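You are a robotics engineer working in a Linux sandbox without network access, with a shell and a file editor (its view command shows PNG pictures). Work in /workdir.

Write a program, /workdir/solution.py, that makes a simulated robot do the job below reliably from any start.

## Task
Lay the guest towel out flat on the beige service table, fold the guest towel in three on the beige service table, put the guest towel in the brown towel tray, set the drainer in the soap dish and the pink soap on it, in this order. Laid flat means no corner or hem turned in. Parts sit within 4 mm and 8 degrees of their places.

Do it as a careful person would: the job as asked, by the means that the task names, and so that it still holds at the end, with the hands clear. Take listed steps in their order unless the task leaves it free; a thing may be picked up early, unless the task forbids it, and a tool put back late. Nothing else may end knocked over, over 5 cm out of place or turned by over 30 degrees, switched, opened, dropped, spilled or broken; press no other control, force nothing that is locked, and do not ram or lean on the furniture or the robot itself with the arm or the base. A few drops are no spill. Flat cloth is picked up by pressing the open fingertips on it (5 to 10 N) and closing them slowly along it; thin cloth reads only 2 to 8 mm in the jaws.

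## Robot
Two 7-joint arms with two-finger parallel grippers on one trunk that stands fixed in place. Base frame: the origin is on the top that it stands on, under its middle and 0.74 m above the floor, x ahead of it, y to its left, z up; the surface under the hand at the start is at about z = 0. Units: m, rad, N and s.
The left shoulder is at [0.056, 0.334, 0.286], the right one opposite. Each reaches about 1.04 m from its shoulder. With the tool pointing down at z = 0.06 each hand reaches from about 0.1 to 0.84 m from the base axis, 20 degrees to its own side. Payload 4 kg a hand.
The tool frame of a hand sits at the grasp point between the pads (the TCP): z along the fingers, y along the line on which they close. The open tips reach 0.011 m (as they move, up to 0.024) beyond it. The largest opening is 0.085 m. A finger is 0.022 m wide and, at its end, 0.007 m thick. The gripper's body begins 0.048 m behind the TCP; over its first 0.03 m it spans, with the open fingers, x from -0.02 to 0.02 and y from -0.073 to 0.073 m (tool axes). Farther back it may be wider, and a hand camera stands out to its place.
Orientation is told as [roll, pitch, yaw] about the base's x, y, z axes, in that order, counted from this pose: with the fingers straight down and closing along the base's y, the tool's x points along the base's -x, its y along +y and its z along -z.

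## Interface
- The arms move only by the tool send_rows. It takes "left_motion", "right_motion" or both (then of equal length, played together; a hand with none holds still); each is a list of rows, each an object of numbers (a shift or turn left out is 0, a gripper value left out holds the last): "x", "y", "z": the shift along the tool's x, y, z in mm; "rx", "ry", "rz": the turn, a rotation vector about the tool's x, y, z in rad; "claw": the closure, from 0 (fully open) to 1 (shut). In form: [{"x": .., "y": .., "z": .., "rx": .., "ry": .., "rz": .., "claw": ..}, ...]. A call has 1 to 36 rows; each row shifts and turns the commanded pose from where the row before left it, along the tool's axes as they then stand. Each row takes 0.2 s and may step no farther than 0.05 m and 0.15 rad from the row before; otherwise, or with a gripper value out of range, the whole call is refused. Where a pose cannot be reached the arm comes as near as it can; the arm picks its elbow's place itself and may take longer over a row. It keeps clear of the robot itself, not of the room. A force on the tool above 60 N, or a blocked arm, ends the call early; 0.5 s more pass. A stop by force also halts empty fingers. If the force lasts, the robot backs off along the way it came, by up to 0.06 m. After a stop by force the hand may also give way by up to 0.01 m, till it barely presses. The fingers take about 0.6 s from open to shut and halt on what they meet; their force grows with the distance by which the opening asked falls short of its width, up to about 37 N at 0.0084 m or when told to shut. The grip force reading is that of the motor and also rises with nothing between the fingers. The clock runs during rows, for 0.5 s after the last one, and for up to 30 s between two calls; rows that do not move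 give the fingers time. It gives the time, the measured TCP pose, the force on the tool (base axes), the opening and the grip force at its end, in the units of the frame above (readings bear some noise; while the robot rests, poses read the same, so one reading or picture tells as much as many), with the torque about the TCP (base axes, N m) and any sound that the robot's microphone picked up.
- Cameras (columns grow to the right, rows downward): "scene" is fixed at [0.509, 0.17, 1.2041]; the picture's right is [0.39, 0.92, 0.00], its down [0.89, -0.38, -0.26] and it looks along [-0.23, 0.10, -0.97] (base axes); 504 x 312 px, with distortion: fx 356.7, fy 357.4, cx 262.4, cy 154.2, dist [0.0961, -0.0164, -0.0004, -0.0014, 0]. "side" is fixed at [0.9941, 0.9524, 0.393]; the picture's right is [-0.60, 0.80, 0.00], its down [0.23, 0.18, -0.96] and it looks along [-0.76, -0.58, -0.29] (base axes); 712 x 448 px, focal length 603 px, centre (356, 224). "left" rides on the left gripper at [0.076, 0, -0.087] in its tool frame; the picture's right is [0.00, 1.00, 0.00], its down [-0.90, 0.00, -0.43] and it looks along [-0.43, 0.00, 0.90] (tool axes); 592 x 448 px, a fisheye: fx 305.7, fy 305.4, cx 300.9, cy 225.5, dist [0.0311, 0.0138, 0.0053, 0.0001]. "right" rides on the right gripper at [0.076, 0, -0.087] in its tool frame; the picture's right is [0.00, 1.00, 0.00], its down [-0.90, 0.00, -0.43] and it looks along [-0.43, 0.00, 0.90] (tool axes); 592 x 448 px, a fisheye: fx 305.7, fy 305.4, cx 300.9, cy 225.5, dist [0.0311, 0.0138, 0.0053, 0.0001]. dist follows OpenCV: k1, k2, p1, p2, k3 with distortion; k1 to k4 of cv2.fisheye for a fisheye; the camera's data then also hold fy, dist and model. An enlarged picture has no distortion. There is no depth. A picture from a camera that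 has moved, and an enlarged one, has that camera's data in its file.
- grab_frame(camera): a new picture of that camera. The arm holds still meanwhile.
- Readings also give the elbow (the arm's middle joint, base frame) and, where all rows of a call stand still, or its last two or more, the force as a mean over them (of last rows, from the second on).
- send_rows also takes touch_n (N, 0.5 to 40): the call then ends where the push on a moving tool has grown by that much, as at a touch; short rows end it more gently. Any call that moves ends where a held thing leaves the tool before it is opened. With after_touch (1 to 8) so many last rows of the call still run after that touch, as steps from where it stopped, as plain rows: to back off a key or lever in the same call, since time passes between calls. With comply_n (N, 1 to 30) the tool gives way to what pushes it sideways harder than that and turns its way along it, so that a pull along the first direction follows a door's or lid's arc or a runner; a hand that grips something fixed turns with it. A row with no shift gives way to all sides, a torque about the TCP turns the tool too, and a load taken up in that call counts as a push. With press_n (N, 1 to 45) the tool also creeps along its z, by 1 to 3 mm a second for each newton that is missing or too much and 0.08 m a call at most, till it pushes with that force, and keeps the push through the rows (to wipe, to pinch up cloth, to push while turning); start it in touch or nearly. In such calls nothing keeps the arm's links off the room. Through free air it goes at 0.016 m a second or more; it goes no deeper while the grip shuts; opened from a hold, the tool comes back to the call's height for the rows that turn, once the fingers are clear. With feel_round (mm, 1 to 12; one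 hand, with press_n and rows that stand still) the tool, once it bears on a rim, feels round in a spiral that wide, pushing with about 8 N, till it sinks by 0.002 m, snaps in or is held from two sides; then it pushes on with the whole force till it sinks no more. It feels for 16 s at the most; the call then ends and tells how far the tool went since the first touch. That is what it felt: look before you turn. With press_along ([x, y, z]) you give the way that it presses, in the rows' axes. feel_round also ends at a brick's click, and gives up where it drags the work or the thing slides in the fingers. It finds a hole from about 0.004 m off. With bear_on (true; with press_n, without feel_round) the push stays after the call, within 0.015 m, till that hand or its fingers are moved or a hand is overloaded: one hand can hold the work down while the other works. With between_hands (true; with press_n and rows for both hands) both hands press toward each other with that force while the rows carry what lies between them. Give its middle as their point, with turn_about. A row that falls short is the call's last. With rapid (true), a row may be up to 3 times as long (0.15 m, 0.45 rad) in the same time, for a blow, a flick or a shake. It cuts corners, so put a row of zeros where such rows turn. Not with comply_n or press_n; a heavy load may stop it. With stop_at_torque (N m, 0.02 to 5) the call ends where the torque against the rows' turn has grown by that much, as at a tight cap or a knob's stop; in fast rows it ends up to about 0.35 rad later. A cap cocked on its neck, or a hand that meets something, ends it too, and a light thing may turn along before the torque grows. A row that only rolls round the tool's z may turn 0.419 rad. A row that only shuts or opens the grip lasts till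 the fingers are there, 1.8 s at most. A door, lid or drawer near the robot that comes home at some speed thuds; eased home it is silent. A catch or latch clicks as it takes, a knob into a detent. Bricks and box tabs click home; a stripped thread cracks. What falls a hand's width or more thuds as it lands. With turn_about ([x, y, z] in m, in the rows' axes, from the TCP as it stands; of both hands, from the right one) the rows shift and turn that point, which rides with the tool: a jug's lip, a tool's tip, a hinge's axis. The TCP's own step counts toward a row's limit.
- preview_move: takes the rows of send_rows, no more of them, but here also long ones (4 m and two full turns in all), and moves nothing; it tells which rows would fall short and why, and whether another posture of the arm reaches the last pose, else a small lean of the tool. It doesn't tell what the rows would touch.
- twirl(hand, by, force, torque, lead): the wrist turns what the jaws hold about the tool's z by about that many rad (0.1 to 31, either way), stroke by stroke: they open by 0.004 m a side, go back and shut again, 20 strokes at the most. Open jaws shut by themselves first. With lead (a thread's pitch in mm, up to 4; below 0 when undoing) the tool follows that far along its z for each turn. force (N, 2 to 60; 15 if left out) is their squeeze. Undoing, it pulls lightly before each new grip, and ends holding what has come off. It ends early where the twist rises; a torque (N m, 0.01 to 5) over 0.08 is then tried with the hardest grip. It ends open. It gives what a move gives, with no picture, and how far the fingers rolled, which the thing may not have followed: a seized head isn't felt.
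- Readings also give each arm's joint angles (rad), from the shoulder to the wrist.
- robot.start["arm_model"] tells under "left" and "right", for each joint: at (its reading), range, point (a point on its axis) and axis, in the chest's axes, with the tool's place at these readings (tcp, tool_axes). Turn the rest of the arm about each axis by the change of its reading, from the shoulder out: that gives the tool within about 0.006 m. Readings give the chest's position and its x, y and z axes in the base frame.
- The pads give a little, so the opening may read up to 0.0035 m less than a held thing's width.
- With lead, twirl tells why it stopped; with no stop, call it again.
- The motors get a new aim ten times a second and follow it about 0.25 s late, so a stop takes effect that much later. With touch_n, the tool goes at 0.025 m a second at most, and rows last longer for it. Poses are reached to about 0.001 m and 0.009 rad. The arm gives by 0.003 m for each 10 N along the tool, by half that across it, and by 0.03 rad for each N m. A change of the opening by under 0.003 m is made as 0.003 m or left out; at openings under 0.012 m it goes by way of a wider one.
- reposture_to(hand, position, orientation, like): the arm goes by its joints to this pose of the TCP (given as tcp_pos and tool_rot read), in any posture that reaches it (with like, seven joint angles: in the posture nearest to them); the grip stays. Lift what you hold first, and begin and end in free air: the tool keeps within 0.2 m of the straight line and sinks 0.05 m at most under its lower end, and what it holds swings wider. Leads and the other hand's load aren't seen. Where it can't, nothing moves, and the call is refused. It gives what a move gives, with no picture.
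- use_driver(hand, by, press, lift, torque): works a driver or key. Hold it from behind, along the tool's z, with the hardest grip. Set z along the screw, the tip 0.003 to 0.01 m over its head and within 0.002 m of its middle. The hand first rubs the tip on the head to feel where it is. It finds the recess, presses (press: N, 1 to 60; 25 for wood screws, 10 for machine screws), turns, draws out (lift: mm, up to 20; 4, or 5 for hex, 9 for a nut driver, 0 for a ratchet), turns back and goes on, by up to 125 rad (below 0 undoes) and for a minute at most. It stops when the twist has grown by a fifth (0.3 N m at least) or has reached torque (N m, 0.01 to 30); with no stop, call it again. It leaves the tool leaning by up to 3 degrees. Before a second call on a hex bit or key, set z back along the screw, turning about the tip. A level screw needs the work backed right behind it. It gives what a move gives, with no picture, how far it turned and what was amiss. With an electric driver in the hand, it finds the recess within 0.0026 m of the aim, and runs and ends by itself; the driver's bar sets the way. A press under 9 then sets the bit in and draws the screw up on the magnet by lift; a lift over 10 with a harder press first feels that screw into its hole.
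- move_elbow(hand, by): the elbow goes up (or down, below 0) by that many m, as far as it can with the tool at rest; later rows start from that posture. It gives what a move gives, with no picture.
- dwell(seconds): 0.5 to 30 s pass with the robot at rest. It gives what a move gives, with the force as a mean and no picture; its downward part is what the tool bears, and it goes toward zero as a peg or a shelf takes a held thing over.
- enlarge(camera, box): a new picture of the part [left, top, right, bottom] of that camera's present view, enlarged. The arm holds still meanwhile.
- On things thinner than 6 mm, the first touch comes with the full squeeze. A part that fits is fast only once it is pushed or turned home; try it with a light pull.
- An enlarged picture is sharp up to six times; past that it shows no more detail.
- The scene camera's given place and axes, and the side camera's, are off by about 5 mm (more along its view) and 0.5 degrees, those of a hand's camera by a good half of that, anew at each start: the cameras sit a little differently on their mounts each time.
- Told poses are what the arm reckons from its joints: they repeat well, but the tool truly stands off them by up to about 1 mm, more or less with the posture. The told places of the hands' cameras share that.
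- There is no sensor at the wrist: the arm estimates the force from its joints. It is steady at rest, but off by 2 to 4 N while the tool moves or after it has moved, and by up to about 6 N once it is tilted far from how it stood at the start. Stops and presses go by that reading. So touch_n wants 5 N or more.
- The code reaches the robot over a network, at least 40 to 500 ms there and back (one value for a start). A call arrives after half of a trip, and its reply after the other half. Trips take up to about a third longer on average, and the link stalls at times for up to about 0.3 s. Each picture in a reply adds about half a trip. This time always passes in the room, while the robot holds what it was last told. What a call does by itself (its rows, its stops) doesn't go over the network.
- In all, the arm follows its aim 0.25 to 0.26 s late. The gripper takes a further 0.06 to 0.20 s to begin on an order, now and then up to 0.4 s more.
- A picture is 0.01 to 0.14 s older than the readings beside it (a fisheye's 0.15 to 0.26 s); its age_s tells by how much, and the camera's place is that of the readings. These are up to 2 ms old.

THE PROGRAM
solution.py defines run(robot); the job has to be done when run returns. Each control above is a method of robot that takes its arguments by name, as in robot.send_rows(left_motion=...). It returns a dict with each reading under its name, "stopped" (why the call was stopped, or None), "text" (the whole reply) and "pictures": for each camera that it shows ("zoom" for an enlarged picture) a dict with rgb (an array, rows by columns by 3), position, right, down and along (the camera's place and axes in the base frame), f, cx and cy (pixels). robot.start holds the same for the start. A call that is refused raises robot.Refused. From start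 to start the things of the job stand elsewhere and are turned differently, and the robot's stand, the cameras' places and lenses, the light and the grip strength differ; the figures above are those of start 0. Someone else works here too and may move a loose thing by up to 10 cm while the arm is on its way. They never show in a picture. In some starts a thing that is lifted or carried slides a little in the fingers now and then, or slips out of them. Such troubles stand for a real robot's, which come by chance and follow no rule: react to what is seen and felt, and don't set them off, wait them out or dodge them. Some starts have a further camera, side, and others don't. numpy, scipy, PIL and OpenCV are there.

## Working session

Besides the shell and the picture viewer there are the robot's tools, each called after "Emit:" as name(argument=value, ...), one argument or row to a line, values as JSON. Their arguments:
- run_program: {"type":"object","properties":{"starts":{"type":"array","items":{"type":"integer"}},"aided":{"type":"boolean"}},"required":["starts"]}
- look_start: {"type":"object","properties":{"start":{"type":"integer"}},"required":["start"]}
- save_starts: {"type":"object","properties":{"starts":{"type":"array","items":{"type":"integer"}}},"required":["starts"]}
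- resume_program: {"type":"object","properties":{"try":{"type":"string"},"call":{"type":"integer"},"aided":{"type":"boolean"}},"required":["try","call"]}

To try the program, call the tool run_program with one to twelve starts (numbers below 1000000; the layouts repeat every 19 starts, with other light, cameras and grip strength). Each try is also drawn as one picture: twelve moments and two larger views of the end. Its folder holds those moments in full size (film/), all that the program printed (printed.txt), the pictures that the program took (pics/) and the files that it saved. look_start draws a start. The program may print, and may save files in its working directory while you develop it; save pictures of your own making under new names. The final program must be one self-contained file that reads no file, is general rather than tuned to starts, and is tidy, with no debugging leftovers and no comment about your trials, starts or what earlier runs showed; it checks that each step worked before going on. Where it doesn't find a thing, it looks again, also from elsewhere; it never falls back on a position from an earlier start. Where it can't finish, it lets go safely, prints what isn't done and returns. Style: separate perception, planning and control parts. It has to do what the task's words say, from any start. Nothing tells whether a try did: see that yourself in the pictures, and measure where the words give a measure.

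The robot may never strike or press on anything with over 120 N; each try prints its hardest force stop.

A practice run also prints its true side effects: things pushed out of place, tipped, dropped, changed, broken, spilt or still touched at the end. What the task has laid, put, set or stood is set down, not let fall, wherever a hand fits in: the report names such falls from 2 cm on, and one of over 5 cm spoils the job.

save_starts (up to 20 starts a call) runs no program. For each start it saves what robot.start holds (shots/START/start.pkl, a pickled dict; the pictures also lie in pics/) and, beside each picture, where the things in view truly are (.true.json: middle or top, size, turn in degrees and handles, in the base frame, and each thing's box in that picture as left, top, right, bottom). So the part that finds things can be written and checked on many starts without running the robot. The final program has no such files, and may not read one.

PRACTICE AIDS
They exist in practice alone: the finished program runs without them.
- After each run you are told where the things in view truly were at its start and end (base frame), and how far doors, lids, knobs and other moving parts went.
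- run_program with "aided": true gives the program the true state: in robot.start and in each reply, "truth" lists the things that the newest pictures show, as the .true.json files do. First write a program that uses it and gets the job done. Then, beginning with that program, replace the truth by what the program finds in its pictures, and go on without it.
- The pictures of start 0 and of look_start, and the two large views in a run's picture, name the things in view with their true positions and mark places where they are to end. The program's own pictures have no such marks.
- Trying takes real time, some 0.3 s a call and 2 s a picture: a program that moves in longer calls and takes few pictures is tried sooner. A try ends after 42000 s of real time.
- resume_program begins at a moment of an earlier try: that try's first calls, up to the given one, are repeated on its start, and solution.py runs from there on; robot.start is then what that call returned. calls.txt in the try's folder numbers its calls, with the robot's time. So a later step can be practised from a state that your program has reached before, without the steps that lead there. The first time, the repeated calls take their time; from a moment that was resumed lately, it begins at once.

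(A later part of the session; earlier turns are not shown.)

```bash
cd /workdir && cat src/24_planner*
```

```text
# ======================================================================================
# Planning: hand paths
# ======================================================================================

HOVER = 0.10
VIEW_LINE, CLOSE_VIEW = -0.29, 0.19
LAYING_ARC = (0.0, 1.0), (0.25, 0.88), (0.5, 0.68), (0.8, 0.36)
FOLD_ARCH, FOLD_HEIGHT, FOLD_GAP, FOLD_SWEEP = 0.06, 0.022, 0.025, 0.035
FOLD_TILTS, SIDE_LEANS = (0.5, 0.35, 0.2), (0.0, 0.3, -0.3, 0.5, -0.5)
GRIP_DEPTH = {"drainer": 0.013, "soap": 0.017}
FINGER_ROOM, CARRY_ROOM = 0.008, 0.011


def rest_pose(hand):
    out = heading(0.3 if hand == "left" else -0.3)
    return pose(BASES[hand] + 0.37 * out, 0.30, bearing(out) + math.pi, OPEN, 0.3 * out)


def variants(*counts):
    return np.indices(counts).reshape(len(counts), -1)


def low_pose(hand, xy, z, yaw, gap, tilt=np.zeros(2)):
    """A pose near the table; to reach it the hand leans only so that both tips stay level."""
    return pose(xy, z, yaw, gap, least_lean(hand, xy, z, heading(yaw), tilt))


def grip_pose(hand, spot, along, gap, flipped, tilt=np.zeros(2)):
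    """The pose for a grip, with the hand turned one way round or the other."""
    yaw = nearest_turn(along, easy_yaw(hand, spot) - math.pi / 2) + math.pi * flipped
    return low_pose(hand, spot, CLOTH_THICKNESS, yaw, gap, tilt)


def viewing_pose(point, height, yaw, lean):
    """The pose whose camera sees a point from that height above it, just ahead of the fingers."""
    axes = tool_axes(pose(point[XY], 0.0, yaw, OPEN, lean))
    sight = axes @ CAMERA_AXES.T @ [0.0, VIEW_LINE, 1.0]
    tip = point + sight * (height / sight[..., Z])[..., None] - axes @ CAMERA_PLACE
    return pose(tip[..., XY], tip[..., Z], yaw, OPEN, lean)


def moved_with(poses, before, after):
    """The poses, carried along by a box that goes to another one's place."""
    turn = nearest_turn(after.angle - before.angle, 0.0)
    return pose(after.centre + turned(poses[..., XY] - before.centre, turn), poses[..., Z] + after.top - before.top,
                poses[..., YAW] + turn, poses[..., GAP], turned(poses[..., LEAN], turn))


def turn_across(drags, line, other_way):
    """The turn that sets a line across the drag, the short way round or the other."""
    turn = nearest_turn(drags + math.pi / 2 - line, 0.0)
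    return turn - other_way * math.pi * np.where(turn < 0, -1, 1)


def release_stage(carries, gap=CORNER_GAP, sweep=0.0):
    ends = {hand: altered(path[-1], gap=gap) for hand, path in carries.items()}
    return stage(**{hand: [end, altered(end, sweep), altered(end, sweep, z=HOVER)] for hand, end in ends.items()})


def laying_stages(held, twists, hold, ends, drags, turn, floor=0.0, shares=(0.0, 0.25, 0.5, 0.75, 1.0)):
    """From the held poses: hang the towel up, turn it, pull it taut and drag it out to the ends."""
    way, middle = heading(drags), np.mean([poses[..., XY] for poses in held.values()], 0)
    top = min(max(hold.hang, 0.4 * hold.slack) + hold.pile + 0.03, 0.53)
    starts, hoists, pulls, carries = ends - (hold.hang + hold.drag) * way, {}, {}, {}
    for (hand, now), twist in zip(held.items(), twists):
        arm, yaw = now[..., XY] - middle, now[..., YAW] + turn + twist
        hoists[hand] = [air_pose(hand, middle + share * (starts - middle) + turned(arm, share * turn), top,
                                 now[..., YAW] + share * turn + twist, 0.0) for share in shares]
        out = unit(turned(arm, turn))
        pulls[hand] = [air_pose(hand, starts + out * (SPANS[2] / 2 + 0.005), top, yaw, 0.0)]
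        end = ends + out * hold.span / 2
        carries[hand] = [air_pose(hand, end - ((1 - along) * hold.hang + hold.drag) * way,
                                  floor + up * hold.hang + 0.025, yaw, 0.0) for along, up in LAYING_ARC]
        carries[hand] += [low_pose(hand, end - hold.drag * way, floor + hold.drop + 0.03, yaw, 0.0),
                          low_pose(hand, end, floor + hold.drop, yaw, 0.0)]
    stages = {"hoist": stage(**hoists)}
    if hold.slack:
        stages["pull"] = stage(**pulls)
    return {**stages, "carry": stage(**carries), "release": release_stage(carries)}


def shifted_plan(plan, shifts):
    """The plan with each hand's path shifted, up to where the towel is hoisted."""
    early = itertools.takewhile(lambda name: name != "hoist", plan)
    return {**plan, **{name: {hand: altered(plan[name][hand], shifts[hand]) for hand in shifts} for name in early}}


class Planner:
    """Makes candidate paths and picks the best. A plan maps its stages to each hand's waypoints."""

    def __init__(self, hands, things):
        self.hands, self.things = hands, things
        self.arms = {hand: Arm(hands.robot.start, hand) for hand in HANDS}
        self.rest_joints = {hand: self.arms[hand].follow(np.array([[-0.3, -0.08, 0, 1.9, 0, 1.0, 0]]),
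                                                         rest_pose(hand)[None], 12)[0][0] for hand in HANDS}

    def walls(self):
        return [wall for name in ("tub", "towel tray") if name in self.things for wall in rim_walls(self.things[name])]

    def solids(self):
        """What the hands keep clear of; the soap tray counts as full."""
        full = TRAY_FLOOR + SIZES["soap"][2]
        return self.walls() + [replace(box, top=full) for name, box in self.things.items() if name == "soap tray"]

    def rate(self, stages, count, solids=None, from_rest=False):
        """Each candidate's cost; infinite where it can't be played."""
        joints = self.rest_joints if from_rest else {hand: self.hands.joints(hand) for hand in HANDS}
        poses = {hand: rest_pose(hand) for hand in HANDS} if from_rest else self.hands.aim
        rehearsal = Rehearsal(self.arms, joints, poses, self.solids() if solids is None else solids, count)
        for paths in stages.values():
            rehearsal.play(paths)
        costs = np.full(count, np.inf)
        costs[rehearsal.alive] = rehearsal.costs()
        return costs

    def choose(self, options, solids=None):
        """The cheapest plan among batches of candidates with their extra costs, or None."""
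        best, least = None, np.inf
        for stages, extra in options:
            costs = self.rate(stages, len(extra), solids) + extra
            i = costs.argmin()
            if costs[i] < least:
                least = costs[i]
                best = {name: {hand: path[i % len(path)] for hand, path in paths.items()}
                        for name, paths in stages.items()}
        return best

    def approach(self, targets):
        """Rise, then go to the targets; a hand without one goes to rest."""
        return stage(**{hand: [altered(now, z=max(now[Z], HOVER)), targets.get(hand, rest_pose(hand))]
                        for hand, now in self.hands.aim.items()})

    def retreat(self):
        return self.choose([({"approach": self.approach({})}, np.zeros(1))])

    def _looking(self, hand, poses):
        return {"approach": self.approach({hand: poses}), "camera": stage(**{hand: [poses]})}

    def look(self, points):
        """A pose from which one hand's camera sees as many of the points as it can."""
        middle = at_height((points.min(0) + points.max(0)) / 2, 0.0)
        turn, tilt, height = variants(11, 4, 6)
        options = []
        for hand in HANDS:
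            lean = 0.2 * tilt[:, None] * unit(middle[XY] - BASES[hand])
            poses = viewing_pose(middle, 0.30 + 0.07 * height, easy_yaw(hand, middle[XY]) + 0.35 * (turn - 5), lean)
            axes = tool_axes(poses)
            camera = poses[:, :3] + axes @ CAMERA_PLACE
            local = (at_height(points, 0.0) - camera[:, None]) @ axes @ CAMERA_AXES.T
            flat = unit(local[..., :2]) * np.arctan2(norm(local[..., :2]), local[..., 2])[..., None]
            seen = clear_of_fingers(flat[..., 0], flat[..., 1] + 0.02) & (flat[..., 1] > -0.68) & (norm(flat) < 0.88)
            extra = 15 * (1 - seen.mean(1)) + 0.08 * height + 2 * norm(unit(camera - middle)[:, XY]) ** 2
            keep = np.argsort(extra)[:120]
            options.append((self._looking(hand, poses[keep]), extra[keep]))
        return self.choose(options)

    def close_look(self, hand, box, yaw):
        """A pose from which the hand's camera sees a small thing from close above, at about that yaw."""
        turn, tilt = variants(5, 4)
        lean = 0.15 * tilt[:, None] * unit(box.centre - BASES[hand])
        poses = viewing_pose(at_height(box.centre, box.top), CLOSE_VIEW, yaw + 0.3 * (turn - 2), lean)
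        return self.choose([(self._looking(hand, poses), 0.3 * np.abs(turn - 2) + 0.6 * tilt)])

    def transfer(self, hand, name, goal):
        """Grip a small thing by two sides, carry it low over the others and set it down as the goal stands."""
        thing, others = self.things[name], [self.things[other] for other in SMALL if other != name]
        side, tilt, offset, high = variants(4, 5, 3, 2)
        yaw = nearest_turn(thing.angle + side * math.pi / 2, easy_yaw(hand, thing.centre), 2 * math.pi)
        span = np.where(side % 2, thing.length, thing.width)
        spot = thing.centre + 0.012 * (offset - 1)[:, None] * heading(yaw)
        fingers = np.array([spot + x * heading(yaw) + sign * (span / 2 + y)[:, None] * normal(heading(yaw))
                            for x in (-0.012, 0.0, 0.012) for y in np.linspace(0, 2 * FINGER_ROOM, 5) for sign in (1, -1)])
        floor = np.max([box.top * (box.distance(fingers) < 0).any(0)
                        for box in others + rim_walls(self.things["soap tray"])], 0)
        lifted = np.maximum(floor + 0.002 - tip_rise(span) - (thing.top - GRIP_DEPTH[name]), 0)
        grip = pose(spot, thing.top - GRIP_DEPTH[name] + lifted, yaw, np.minimum(span + 2 * FINGER_ROOM, OPEN),
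                    0.15 * (tilt - 2)[:, None] * heading(yaw))
        held = altered(grip, gap=span)
        put = moved_with(held, thing, goal)
        bottom = max(thing.top - SIZES[name][2], *(box.top for box in others)) + CARRY_ROOM + 0.04 * high
        level = grip[:, Z] + bottom - (thing.top - SIZES[name][2])
        free = altered(put, gap=np.minimum(span + 1.5 * FINGER_ROOM, OPEN))
        over = altered(grip, z=thing.top + 0.02, gap=OPEN)
        stages = {
            "approach": self.approach({hand: altered(over, z=HOVER)}),
            "over": stage(**{hand: [over]}),
            "descend": stage(**{hand: [altered(grip, z=thing.top + 0.004)]}),
            "touch": stage(**{hand: [grip]}),
            "grip": stage(**{hand: [held]}),
            "carry": stage(**{hand: [altered(held, z=level), altered(put, z=level), altered(put, rise=CARRY_ROOM)]}),
            "put": stage(**{hand: [put]}),
            "release": stage(**{hand: [free, altered(free, z=HOVER)]}),
        }
        extra = 300 * lifted + side % 2 + 0.5 * np.abs(tilt - 2) + 0.7 * np.abs(offset - 1) + 6 * high
        extra[(span > OPEN - 0.012) | (GRIP_DEPTH[name] - lifted - tip_rise(span) < 0.004)] = np.inf
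        return self.choose([(stages, extra)], self.walls())


class ClothPlanner:
    """The plans that lay out, fold and carry the towel."""

    def __init__(self, planner):
        self.planner, self.things = planner, planner.things
        self._layout = self._flat = None

    def table(self):
        return Table([self.things[name] for name in STANDING])

    def _pinching(self, pinches, pile=0.025):
        """The stages that bring the hands down on the cloth and lift it a little."""
        return {
            "approach": self.planner.approach({h: altered(p, z=HOVER + pile - 0.025, gap=OPEN) for h, p in pinches.items()}),
            "descend": stage(**{h: [altered(p, z=pile + 0.04), altered(p, z=pile)] for h, p in pinches.items()}),
            "touch": stage(**{h: [p] for h, p in pinches.items()}),
            "shut": stage(**{h: [altered(p, gap=0.03), altered(p, gap=0.0)] for h, p in pinches.items()}),
            "lift": stage(**{h: [altered(p, z=pile + 0.02, gap=0.0)] for h, p in pinches.items()}),
        }

    def _folds(self, spots, inward, reach, height, tilts, leans):
        """For a batch of hems, the ways to carry their gripped spots over; the variants of a hem lie together."""
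        hem, tilt, lean, *flips = variants(len(inward), len(tilts), len(leans), 2, 2)
        way, tilt = heading(inward[hem]), np.array(tilts)[tilt]
        lean = np.array(leans)[lean, None] * normal(way)
        for hands in itertools.permutations(HANDS):
            pinches, carries = {}, {}
            for hand, spot, flipped in zip(hands, spots, flips):
                pinch = pinches[hand] = grip_pose(hand, spot[hem], inward[hem] + math.pi / 2, CORNER_GAP, flipped, lean)
                carries[hand] = [
                    low_pose(hand, spot[hem] + way * (reach - 2 * GATHERED) * (1 - math.cos(math.pi * share)) / 2,
                             height * share + FOLD_ARCH * math.sin(math.pi * share), pinch[:, YAW], 0.0,
                             lean - share * tilt[:, None] * way) for share in (0.15, 0.3, 0.5, 0.7, 0.85, 1.0)]
            stages = {**self._pinching(pinches), "lift": stage(**{hand: path[:1] for hand, path in carries.items()}),
                      "carry": stage(**carries), "release": release_stage(carries, FOLD_GAP, FOLD_SWEEP * way)}
            yield stages, 16 * (max(tilts) - tilt) ** 2 + 2.5 * norm(lean)

    def fold(self, grips, reach, layers):
        """Carry a hem that far over the towel. The hands tilt so that it slides off them without curling."""
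        inward = np.array([grips[0].along + grips[0].side * math.pi / 2])
        height = FOLD_HEIGHT + (layers - 1) * CLOTH_THICKNESS
        spots = [grip.spot[None] for grip in grips]
        return self.planner.choose(self._folds(spots, inward, reach, height, FOLD_TILTS, SIDE_LEANS))

    def _folding_costs(self, centres, inward, length):
        """How awkward it is to fold one end of a towel of this length that lies at these places."""
        spots = [centres + turned(np.array([CORNER_DEPTH - length / 2, side * SPANS[0] / 2]), inward) for side in (1, -1)]
        costs = []
        for stages, extra in self._folds(spots, inward, 2 * TOWEL_LENGTH / 3, FOLD_HEIGHT, FOLD_TILTS[1:2], SIDE_LEANS[:3]):
            stages["approach"] = {hand: path[:, 1:] for hand, path in stages["approach"].items()}
            costs.append(self.planner.rate(stages, len(extra), from_rest=True) + extra)
        return np.minimum(np.min(costs, 0).reshape(len(inward), -1).min(1), 6.0)

    def flat_places(self):
        """Middles and angles at which the towel can lie flat and be folded, with a cost."""
        layout = np.vstack([self.things[name].corners() for name in STANDING])
        if self._layout is None or norm(layout - self._layout).max() > 0.02:
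            shape = Box(np.zeros(2), 0.0, TOWEL_LENGTH, TOWEL_WIDTH).corners()
            centres, angles = self.table().places(shape, np.arange(24) * math.pi / 24, 10, 120, 0.03)
            costs = self._folding_costs(np.vstack([centres, centres]), np.r_[angles, angles + math.pi], TOWEL_LENGTH)
            self._layout, self._flat = layout, (centres, angles, costs.reshape(2, -1).mean(0))
        return self._flat

    def _roomiest(self, hold, ends, angles, costs, wanted=0.03):
        """The best of some places. A place is where the hands end, the way they drag and a cost."""
        costs = 0.5 * costs + wanted / 0.03 * crowding(self.table().least_room(hold.footprint, ends, angles), wanted)
        keep = np.argsort(costs)[:40]
        return ends[keep], angles[keep], costs[keep]

    def spreading_places(self, hold):
        """Places for a towel that may come out flat if it is held by a hem, else any with room."""
        side = np.abs(SPANS - hold.span).argmin()
        if side == 2 or abs(SPANS[side] - hold.span) > 0.04:
            ends, angles = self.table().places(hold.footprint, np.arange(24) * math.pi / 12, 4, 64, 0.08)
            return self._roomiest(hold, ends, angles, 0.0, 0.08)
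        centres, angles, costs = (np.concatenate([part, part]) for part in self.flat_places())
        angles += side * math.pi / 2 + np.repeat((0, math.pi), len(angles) // 2)
        return self._roomiest(hold, centres + (hold.hang - GATHERED) / 2 * heading(angles), angles, costs)

    def folding_places(self, hold):
        """Places for a half folded towel, held by its fold, at which its other end can be folded."""
        length = hold.hang + GATHERED
        shape = Box(np.zeros(2), 0.0, length, TOWEL_WIDTH).corners()
        centres, angles = self.table().places(shape, np.arange(24) * math.pi / 12, 12, 240, 0.03)
        ends = centres + (length / 2 - GATHERED) * heading(angles)
        return self._roomiest(hold, ends, angles, 2 * self._folding_costs(centres, angles, length))

    def tray_places(self):
        tray = self.things["towel tray"]
        angles = tray.angle + np.array([0.0, math.pi])
        return tray.centre + (TOWEL_WIDTH / 2 - PARCEL_DEPTH - PARCEL_GAP / 2) * heading(angles), angles, np.zeros(2)

    def lay(self, hold, places, floor=0.0):
        """Pinch the towel, lift it till it hangs free, and drag it out at one of the places."""
        grips = hold.grips
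        place, other_way, *flips = variants(len(places[0]), 2, *[2] * len(grips))
        ends, drags, costs = (part[place] for part in places)
        lines = [bearing(b.spot - a.spot) for a, b in zip(grips, grips[::-1])] if hold.span else [grips[0].along]
        twists = [nearest_turn(line - grip.along, 0.0, 2 * math.pi) for line, grip in zip(lines, grips)]
        turn = turn_across(drags, lines[0], other_way)
        overturned = sum(grip.side * np.sin(drags - line - turn) > 0 for line, grip in zip(lines, grips))
        costs = costs + overturned * (10.0 if hold.neat else 0.15 * hold.slack)
        options = []
        for hands in itertools.permutations(HANDS, len(grips)):
            pinches = {hand: grip_pose(hand, grip.spot, grip.along, grip.gap, flipped)
                       for hand, grip, flipped in zip(hands, grips, flips)}
            stages = {**self._pinching(pinches, hold.pile), **laying_stages(pinches, twists, hold, ends, drags, turn, floor)}
            options.append((stages, np.where(costs < 10, costs, np.inf)))
        return self.planner.choose(options)

    def lay_held(self, holders, hold):
        """Drag out the towel that these hands already hold up."""
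        aim, places = self.planner.hands.aim, self.spreading_places(hold)
        place, other_way = variants(len(places[0]), 2)
        ends, drags, costs = (part[place] for part in places)
        line = bearing(aim["left"][XY] - aim["right"][XY]) if hold.span else aim[holders[0]][YAW]
        turn = turn_across(drags, line, other_way)
        held = {hand: aim[hand] for hand in holders}
        stages = laying_stages(held, (0.0, 0.0), hold, ends, drags, turn, shares=(0.25, 0.5, 0.75, 1.0))
        return self.planner.choose([({"approach": self.planner.approach(held), **stages}, costs + 0.2 * np.abs(turn))])
```

```bash
cd /workdir && cat src/00_head.py src/10_camera.py src/11_things.py
```

```text
"""Lay out, fold and stow the guest towel, then stack the drainer and the soap in the dish.

Parts: geometry, perception (pictures to places), planning (places to hand paths),
control (hand paths to robot calls) and the job, which runs and checks the steps.
Units are m, rad and N, in the base frame.
"""
import contextlib
import itertools
import math
from dataclasses import dataclass, replace

import cv2
import numpy as np
from scipy import ndimage, optimize
from scipy.spatial import ConvexHull, cKDTree
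from scipy.spatial.transform import Rotation

HANDS = ("left", "right")
BASES = {"left": np.array([0.06, 0.33]), "right": np.array([0.06, -0.33])}
OPEN = 0.085

# Length, width and height of the things.
TOWEL_LENGTH, TOWEL_WIDTH = 0.45, 0.27
SIZES = {
    "tub": (0.26, 0.135, 0.065),
    "towel tray": (0.35, 0.23, 0.022),
    "soap tray": (0.26, 0.14, 0.012),
    "dish": (0.11, 0.07, 0.016),
    "drainer": (0.097, 0.057, 0.02),
    "soap": (0.066, 0.042, 0.022),
}
STANDING, SMALL = ("tub", "towel tray", "soap tray"), ("dish", "drainer", "soap")
TRAY_FLOOR, DISH_DEPTH = 0.004, 0.011


class Setback(Exception):
    """A step did not go as planned; the job looks again and tries anew."""


# ======================================================================================
# Geometry
# ======================================================================================

# A hand's pose is a vector: the place of its shut fingertips, yaw, lean and the gap between the
# pads. The lean is the level direction in which the fingers point, scaled by their tilt.
XY, Z, YAW, LEAN, GAP = slice(0, 2), 2, 3, slice(4, 6), 6
FINGERS_DOWN = np.diag([-1.0, 1.0, -1.0])
TCP_TO_TIP = 0.0245


def heading(angle):
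    return np.stack([np.cos(angle), np.sin(angle)], -1)


def bearing(vector):
    return np.arctan2(vector[..., 1], vector[..., 0])


def norm(vector):
    return np.linalg.norm(vector, axis=-1)


def unit(vector):
    return vector / np.maximum(norm(vector), 1e-9)[..., None]


def normal(vector):
    return np.stack([-vector[..., 1], vector[..., 0]], -1)


def turned(vector, angle):
    angle = np.asarray(angle)[..., None]
    return np.cos(angle) * vector + np.sin(angle) * normal(vector)


def cross(a, b):
    return a[..., 0] * b[..., 1] - a[..., 1] * b[..., 0]


def nearest_turn(angle, reference, period=math.pi):
    """The angle, shifted by whole periods to lie nearest to the reference."""
    return angle + period * np.round((reference - angle) / period)


def at_height(xy, z):
    xy = np.asarray(xy, float)
    return np.stack(np.broadcast_arrays(xy[..., 0], xy[..., 1], z), -1)


def turn_matrices(rotation_vectors):
    flat = Rotation.from_rotvec(np.reshape(rotation_vectors, (-1, 3))).as_matrix()
    return flat.reshape(np.shape(rotation_vectors)[:-1] + (3, 3))


def pose(xy, z, yaw, gap, lean=(0.0, 0.0)):
    xy, lean = np.asarray(xy, float), np.asarray(lean, float)
    parts = xy[..., 0], xy[..., 1], z, yaw, lean[..., 0], lean[..., 1], gap
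    return np.stack(np.broadcast_arrays(*parts), -1).astype(float)


def altered(poses, shift=(0.0, 0.0), rise=0.0, turn=0.0, z=None, gap=None):
    """A copy of the poses, shifted and turned, or with another height or gap."""
    return pose(poses[..., XY] + shift, poses[..., Z] + rise if z is None else z,
                poses[..., YAW] + turn, poses[..., GAP] if gap is None else gap, poses[..., LEAN])


def tool_axes(poses):
    """The tool's x, y and z axes, as columns."""
    lean = turn_matrices(at_height(-normal(poses[..., LEAN]), 0.0))
    return lean @ turn_matrices(poses[..., YAW, None] * [0, 0, 1]) @ FINGERS_DOWN


def tip_rise(gap):
    """How far the fingertips draw back as they swing open on their links."""
    return 0.0569 - np.sqrt(0.05715 ** 2 - (gap / 2 - 0.0053) ** 2)


@dataclass(frozen=True)
class Box:
    """An upright box; its length lies along the angle."""
    centre: np.ndarray
    angle: float
    length: float
    width: float
    top: float = 0.0

    def world(self, local):
        along = heading(self.angle)
        return self.centre + np.asarray(local) @ np.array([along, normal(along)])

    def local(self, xy):
        along = heading(self.angle)
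        return (np.asarray(xy)[..., :2] - self.centre) @ np.array([along, normal(along)]).T

    def corners(self, margin=0.0):
        half = np.array([self.length, self.width]) / 2 + margin
        return self.world(half * [(1, 1), (-1, 1), (-1, -1), (1, -1)])

    def distance(self, xy):
        """Level distance from the outline, below zero inside."""
        out = np.abs(self.local(xy)) - (self.length / 2, self.width / 2)
        return norm(np.maximum(out, 0)) + np.minimum(out.max(-1), 0)


def rim_walls(box, thickness=0.004):
    """The four walls of an open box."""
    corners = box.corners(-thickness / 2)
    return [Box((a + b) / 2, bearing(b - a), norm(b - a), thickness, box.top)
            for a, b in zip(corners, np.roll(corners, -1, 0))]


def ring(corners, step=0.02):
    """Points all along the sides of a polygon."""
    corners = np.asarray(corners, float)
    sides = zip(corners, np.roll(corners, -1, 0))
    return np.vstack([np.linspace(a, b, max(1, math.ceil(norm(b - a) / step)), endpoint=False)
                      for a, b in sides])


# ======================================================================================
# Perception: cameras
# ======================================================================================

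def clear_of_fingers(x, y):
    """Whether a hand camera's picture point, in focal lengths, is clear of the open fingers."""
    finger = (np.abs(x) > 0.30) & (y > 0.10 + 0.7 * np.maximum(np.abs(x) - 0.47, 0))
    return ~finger & (y < 0.5)


class View:
    """A picture with the geometry of its camera."""

    def __init__(self, picture, error=(0.0, 0.0)):
        self.rgb = np.asarray(picture["rgb"])[..., :3].astype(np.float32)
        left, _, right = np.linalg.svd(np.array([picture[k] for k in ("right", "down", "along")], float))
        self.axes = left @ right
        self.place = np.array(picture["position"], float) - error @ self.axes[:2]
        self.focal = np.array([picture["f"], picture.get("fy") or picture["f"]], float)
        self.centre = np.array([picture["cx"], picture["cy"]], float)
        self.size = np.array(self.rgb.shape[1::-1])
        self.fisheye = picture.get("model") == "fisheye"
        self.bend = np.zeros(5) if picture.get("dist") is None else np.array(picture["dist"], float)

    def _distort(self, flat):
        square = np.minimum((flat ** 2).sum(-1, keepdims=True), 3.0)
        if self.fisheye:
            return flat * np.polyval([*self.bend[3::-1], 1], square)
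        k1, k2, p1, p2, k3 = self.bend
        skew = np.array([p2, p1])
        return flat * (np.polyval([k3, k2, k1, 1], square) + 2 * (flat @ skew)[..., None]) + square * skew

    def project(self, points):
        local = (np.asarray(points) - self.place) @ self.axes.T
        if self.fisheye:
            flat = unit(local[..., :2]) * np.arctan2(norm(local[..., :2]), local[..., 2])[..., None]
        else:
            flat = local[..., :2] / np.maximum(local[..., 2:], 1e-6)
        return self._distort(flat) * self.focal + self.centre

    def on_plane(self, pixels, z):
        """Where the pixels' rays meet the level plane at that height."""
        flat = seen = (np.asarray(pixels, float) - self.centre) / self.focal
        for _ in range(12):
            flat = flat + 0.8 * (seen - self._distort(flat))
        if self.fisheye:
            flat = unit(flat) * np.tan(np.minimum(norm(flat), 1.5))[..., None]
        rays = at_height(flat, 1.0) @ self.axes
        return self.place[XY] + rays[..., XY] * ((z - self.place[Z]) / np.minimum(rays[..., Z], -0.05))[..., None]

    def usable(self, pixels, border=3):
        inside = ((pixels >= border) & (pixels <= self.size - 1 - border)).all(-1)
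        flat = (pixels - self.centre) / self.focal
        return inside & clear_of_fingers(flat[..., 0], flat[..., 1]) if self.fisheye else inside

    def shows(self, points):
        return self.usable(self.project(points))

    def sample(self, image, points):
        """The image's values at the points of a grid in the room."""
        pixels = self.project(points).astype(np.float32)
        return cv2.remap(image, pixels[..., 0], pixels[..., 1], cv2.INTER_LINEAR, borderMode=cv2.BORDER_REPLICATE)


def camera_error(views, boxes):
    """How far a camera's told place is off, to its right and down, from two looks at one box."""
    slides = []
    for view, box in zip(views, boxes):
        sight = at_height(box.centre, box.top) - view.place
        slides.append(view.axes[:2, XY] - np.outer(view.axes[:2, Z], sight[XY] / sight[Z]))
    return np.linalg.solve((slides[0] - slides[1]).T, boxes[0].centre - boxes[1].centre)


# ======================================================================================
# Perception: the rigid things
# ======================================================================================

# Hue and least strength of each colour, in the plane of log red and log blue over green,
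# counted from the colour of the table top.
COLOURS = {"wood": (-1.08, 0.14), "pink": (0.25, 0.08), "brown": (-0.15, 0.04), "blue": (2.3, 0.09)}
ROUNDING = {"soap": 0.004}
LEAST_MATCH = {"towel tray": 0.55, "soap tray": 0.4, "dish": 0.52, "drainer": 0.42, "soap": 0.45}


def ramp(value, low, high):
    return np.clip((value - low) / (high - low), 0, 1)


def chroma(logs):
    return logs[..., [0, 2]] - logs[..., [1]]


def evidence(logs, name):
    """For each pixel, from 1 where it looks like the thing to -1 where like its ground; 0 can't tell."""
    red = logs[..., 0]
    tint = chroma(logs) - np.median(chroma(logs)[red >= np.median(red)], 0)
    glare = ramp(red, red.max() - 0.2, red.max() - 0.1)

    def like(colour):
        hue, least = COLOURS[colour]
        return ramp(tint @ heading(hue) - 0.8 * np.abs(tint @ normal(heading(hue))), least / 2, 1.5 * least)

    blue, wood, pink = like("blue") * (1 - glare), like("wood"), like("pink")
    chance = {"towel tray": like("brown"), "soap tray": blue, "dish": (1 - blue) * (1 - 0.6 * wood),
              "drainer": np.maximum(wood, 0.5 * pink), "soap": np.maximum(pink, 0.75 * glare * (1 - wood))}[name]
    return ((2 * chance - 1) * (logs.max(-1) > np.median(red) - 1.6)).astype(np.float32)


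def rough_place(view, signs, shape, reach):
    """The best match of a box's border within reach of where the shape stands, and its score."""
    cell, band = shape.width / 24, shape.width / 8
    half = math.ceil(norm(shape.corners(band)[0] - shape.centre) / cell)
    patch = cell * np.moveaxis(np.mgrid[-half:half + 1, -half:half + 1], 0, -1)
    count = half + math.ceil(reach / cell)
    cells = at_height(shape.centre + cell * np.moveaxis(np.mgrid[-count:count + 1, -count:count + 1], 0, -1), shape.top)
    plan = view.sample(signs, cells) * view.shows(cells)
    matches = []
    for angle in np.arange(0, math.pi, math.pi / 45):
        distance = replace(shape, centre=np.zeros(2), angle=angle).distance(patch)
        inner, outer = (distance < 0) & (distance > -band), (distance > 0) & (distance < band)
        scores = cv2.matchTemplate(plan, (inner / inner.sum() - outer / outer.sum()).astype(np.float32), cv2.TM_CCORR)
        row, column = np.unravel_index(scores.argmax(), scores.shape)
        matches.append((replace(shape, centre=cells[row + half, column + half, XY], angle=angle), scores.max() / 2))
    return max(matches, key=lambda match: match[1])


def border_steps(view, image, box, name, blur):
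    """How much each of the image's channels falls across the box's silhouette, all along it."""
    corners, offsets, rounding = box.corners(), np.linspace(-2.2, 2.2, 10), ROUNDING.get(name, 0.0)
    sides = np.roll(corners, -1, 0) - corners
    outward = -normal(unit(sides))
    facing = ((view.place[XY] - corners) * outward).sum(-1) > 0
    z = box.top - np.where(facing, SIZES[name][2] - rounding, rounding)
    along = corners + np.linspace(0.1, 0.9, 25)[:, None, None] * sides
    points = at_height(along + blur * offsets[:, None, None, None] * outward, z).reshape(len(offsets), -1, 3)
    weights = -offsets * np.exp(-offsets ** 2 / 2)
    steps = np.tensordot(2 * weights / np.abs(weights).sum(), np.atleast_3d(view.sample(image, points)), 1)
    return steps * view.shows(points).all(0)[:, None]


def best_nearby(box, rate, step):
    """The box, shifted, turned and scaled a little so that it rates best.

    The scale takes up the error of the camera's told place along its view.
    """
    def nudged(steps):
        turn, growth = 2 * step * steps[2:] / box.length
        scale = 1 + 0.06 * math.tanh(growth / 0.06)
        return Box(box.centre + step * steps[:2], box.angle + turn, scale * box.length, scale * box.width, box.top)

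    options = {"initial_simplex": np.vstack([np.zeros(4), np.eye(4)]), "xatol": 0.02}
    return nudged(optimize.minimize(lambda steps: -rate(nudged(steps)), np.zeros(4), method="Nelder-Mead", options=options).x)


def find_box(view, name, shape, reach):
    """The thing's box within reach of where the shape stands, and from 0 to 1 how well it matches."""
    logs = np.log(cv2.GaussianBlur(view.rgb, (0, 0), 0.8) + 6)
    signs, colours = evidence(logs, name), np.ascontiguousarray(chroma(logs))
    box, _ = rough_place(view, signs, shape, reach)
    wide, fine = box.width / 14, max(0.0015, 1.5 * norm(view.place - at_height(box.centre, box.top)) / view.focal[0])

    def match(box):
        return border_steps(view, signs, box, name, wide).mean() / 2

    box = best_nearby(box, match, wide)
    box = best_nearby(box, lambda box: np.tanh(norm(border_steps(view, colours, box, name, fine)) / 0.5).mean(), fine)
    return box, match(box)


def standing_at(things, name, centre, angle):
    """A thing's box at a place, as high as it stands on what is there."""
    floors = {"soap tray": TRAY_FLOOR, "towel tray": TRAY_FLOOR} if name in SMALL else {}
    if name in SMALL[1:] and "dish" in things:
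        floors["dish"] = things["dish"].top - DISH_DEPTH
    if name == "soap" and "drainer" in things:
        floors["drainer"] = things["drainer"].top
    floor = max((z for below, z in floors.items() if things[below].distance(centre) < 0), default=0.0)
    return Box(centre, angle, *SIZES[name][:2], floor + SIZES[name][2])


def sits_on(box, base, shift, turn):
    return norm(box.centre - base.centre) < shift and abs(nearest_turn(box.angle - base.angle, 0.0)) < turn
```

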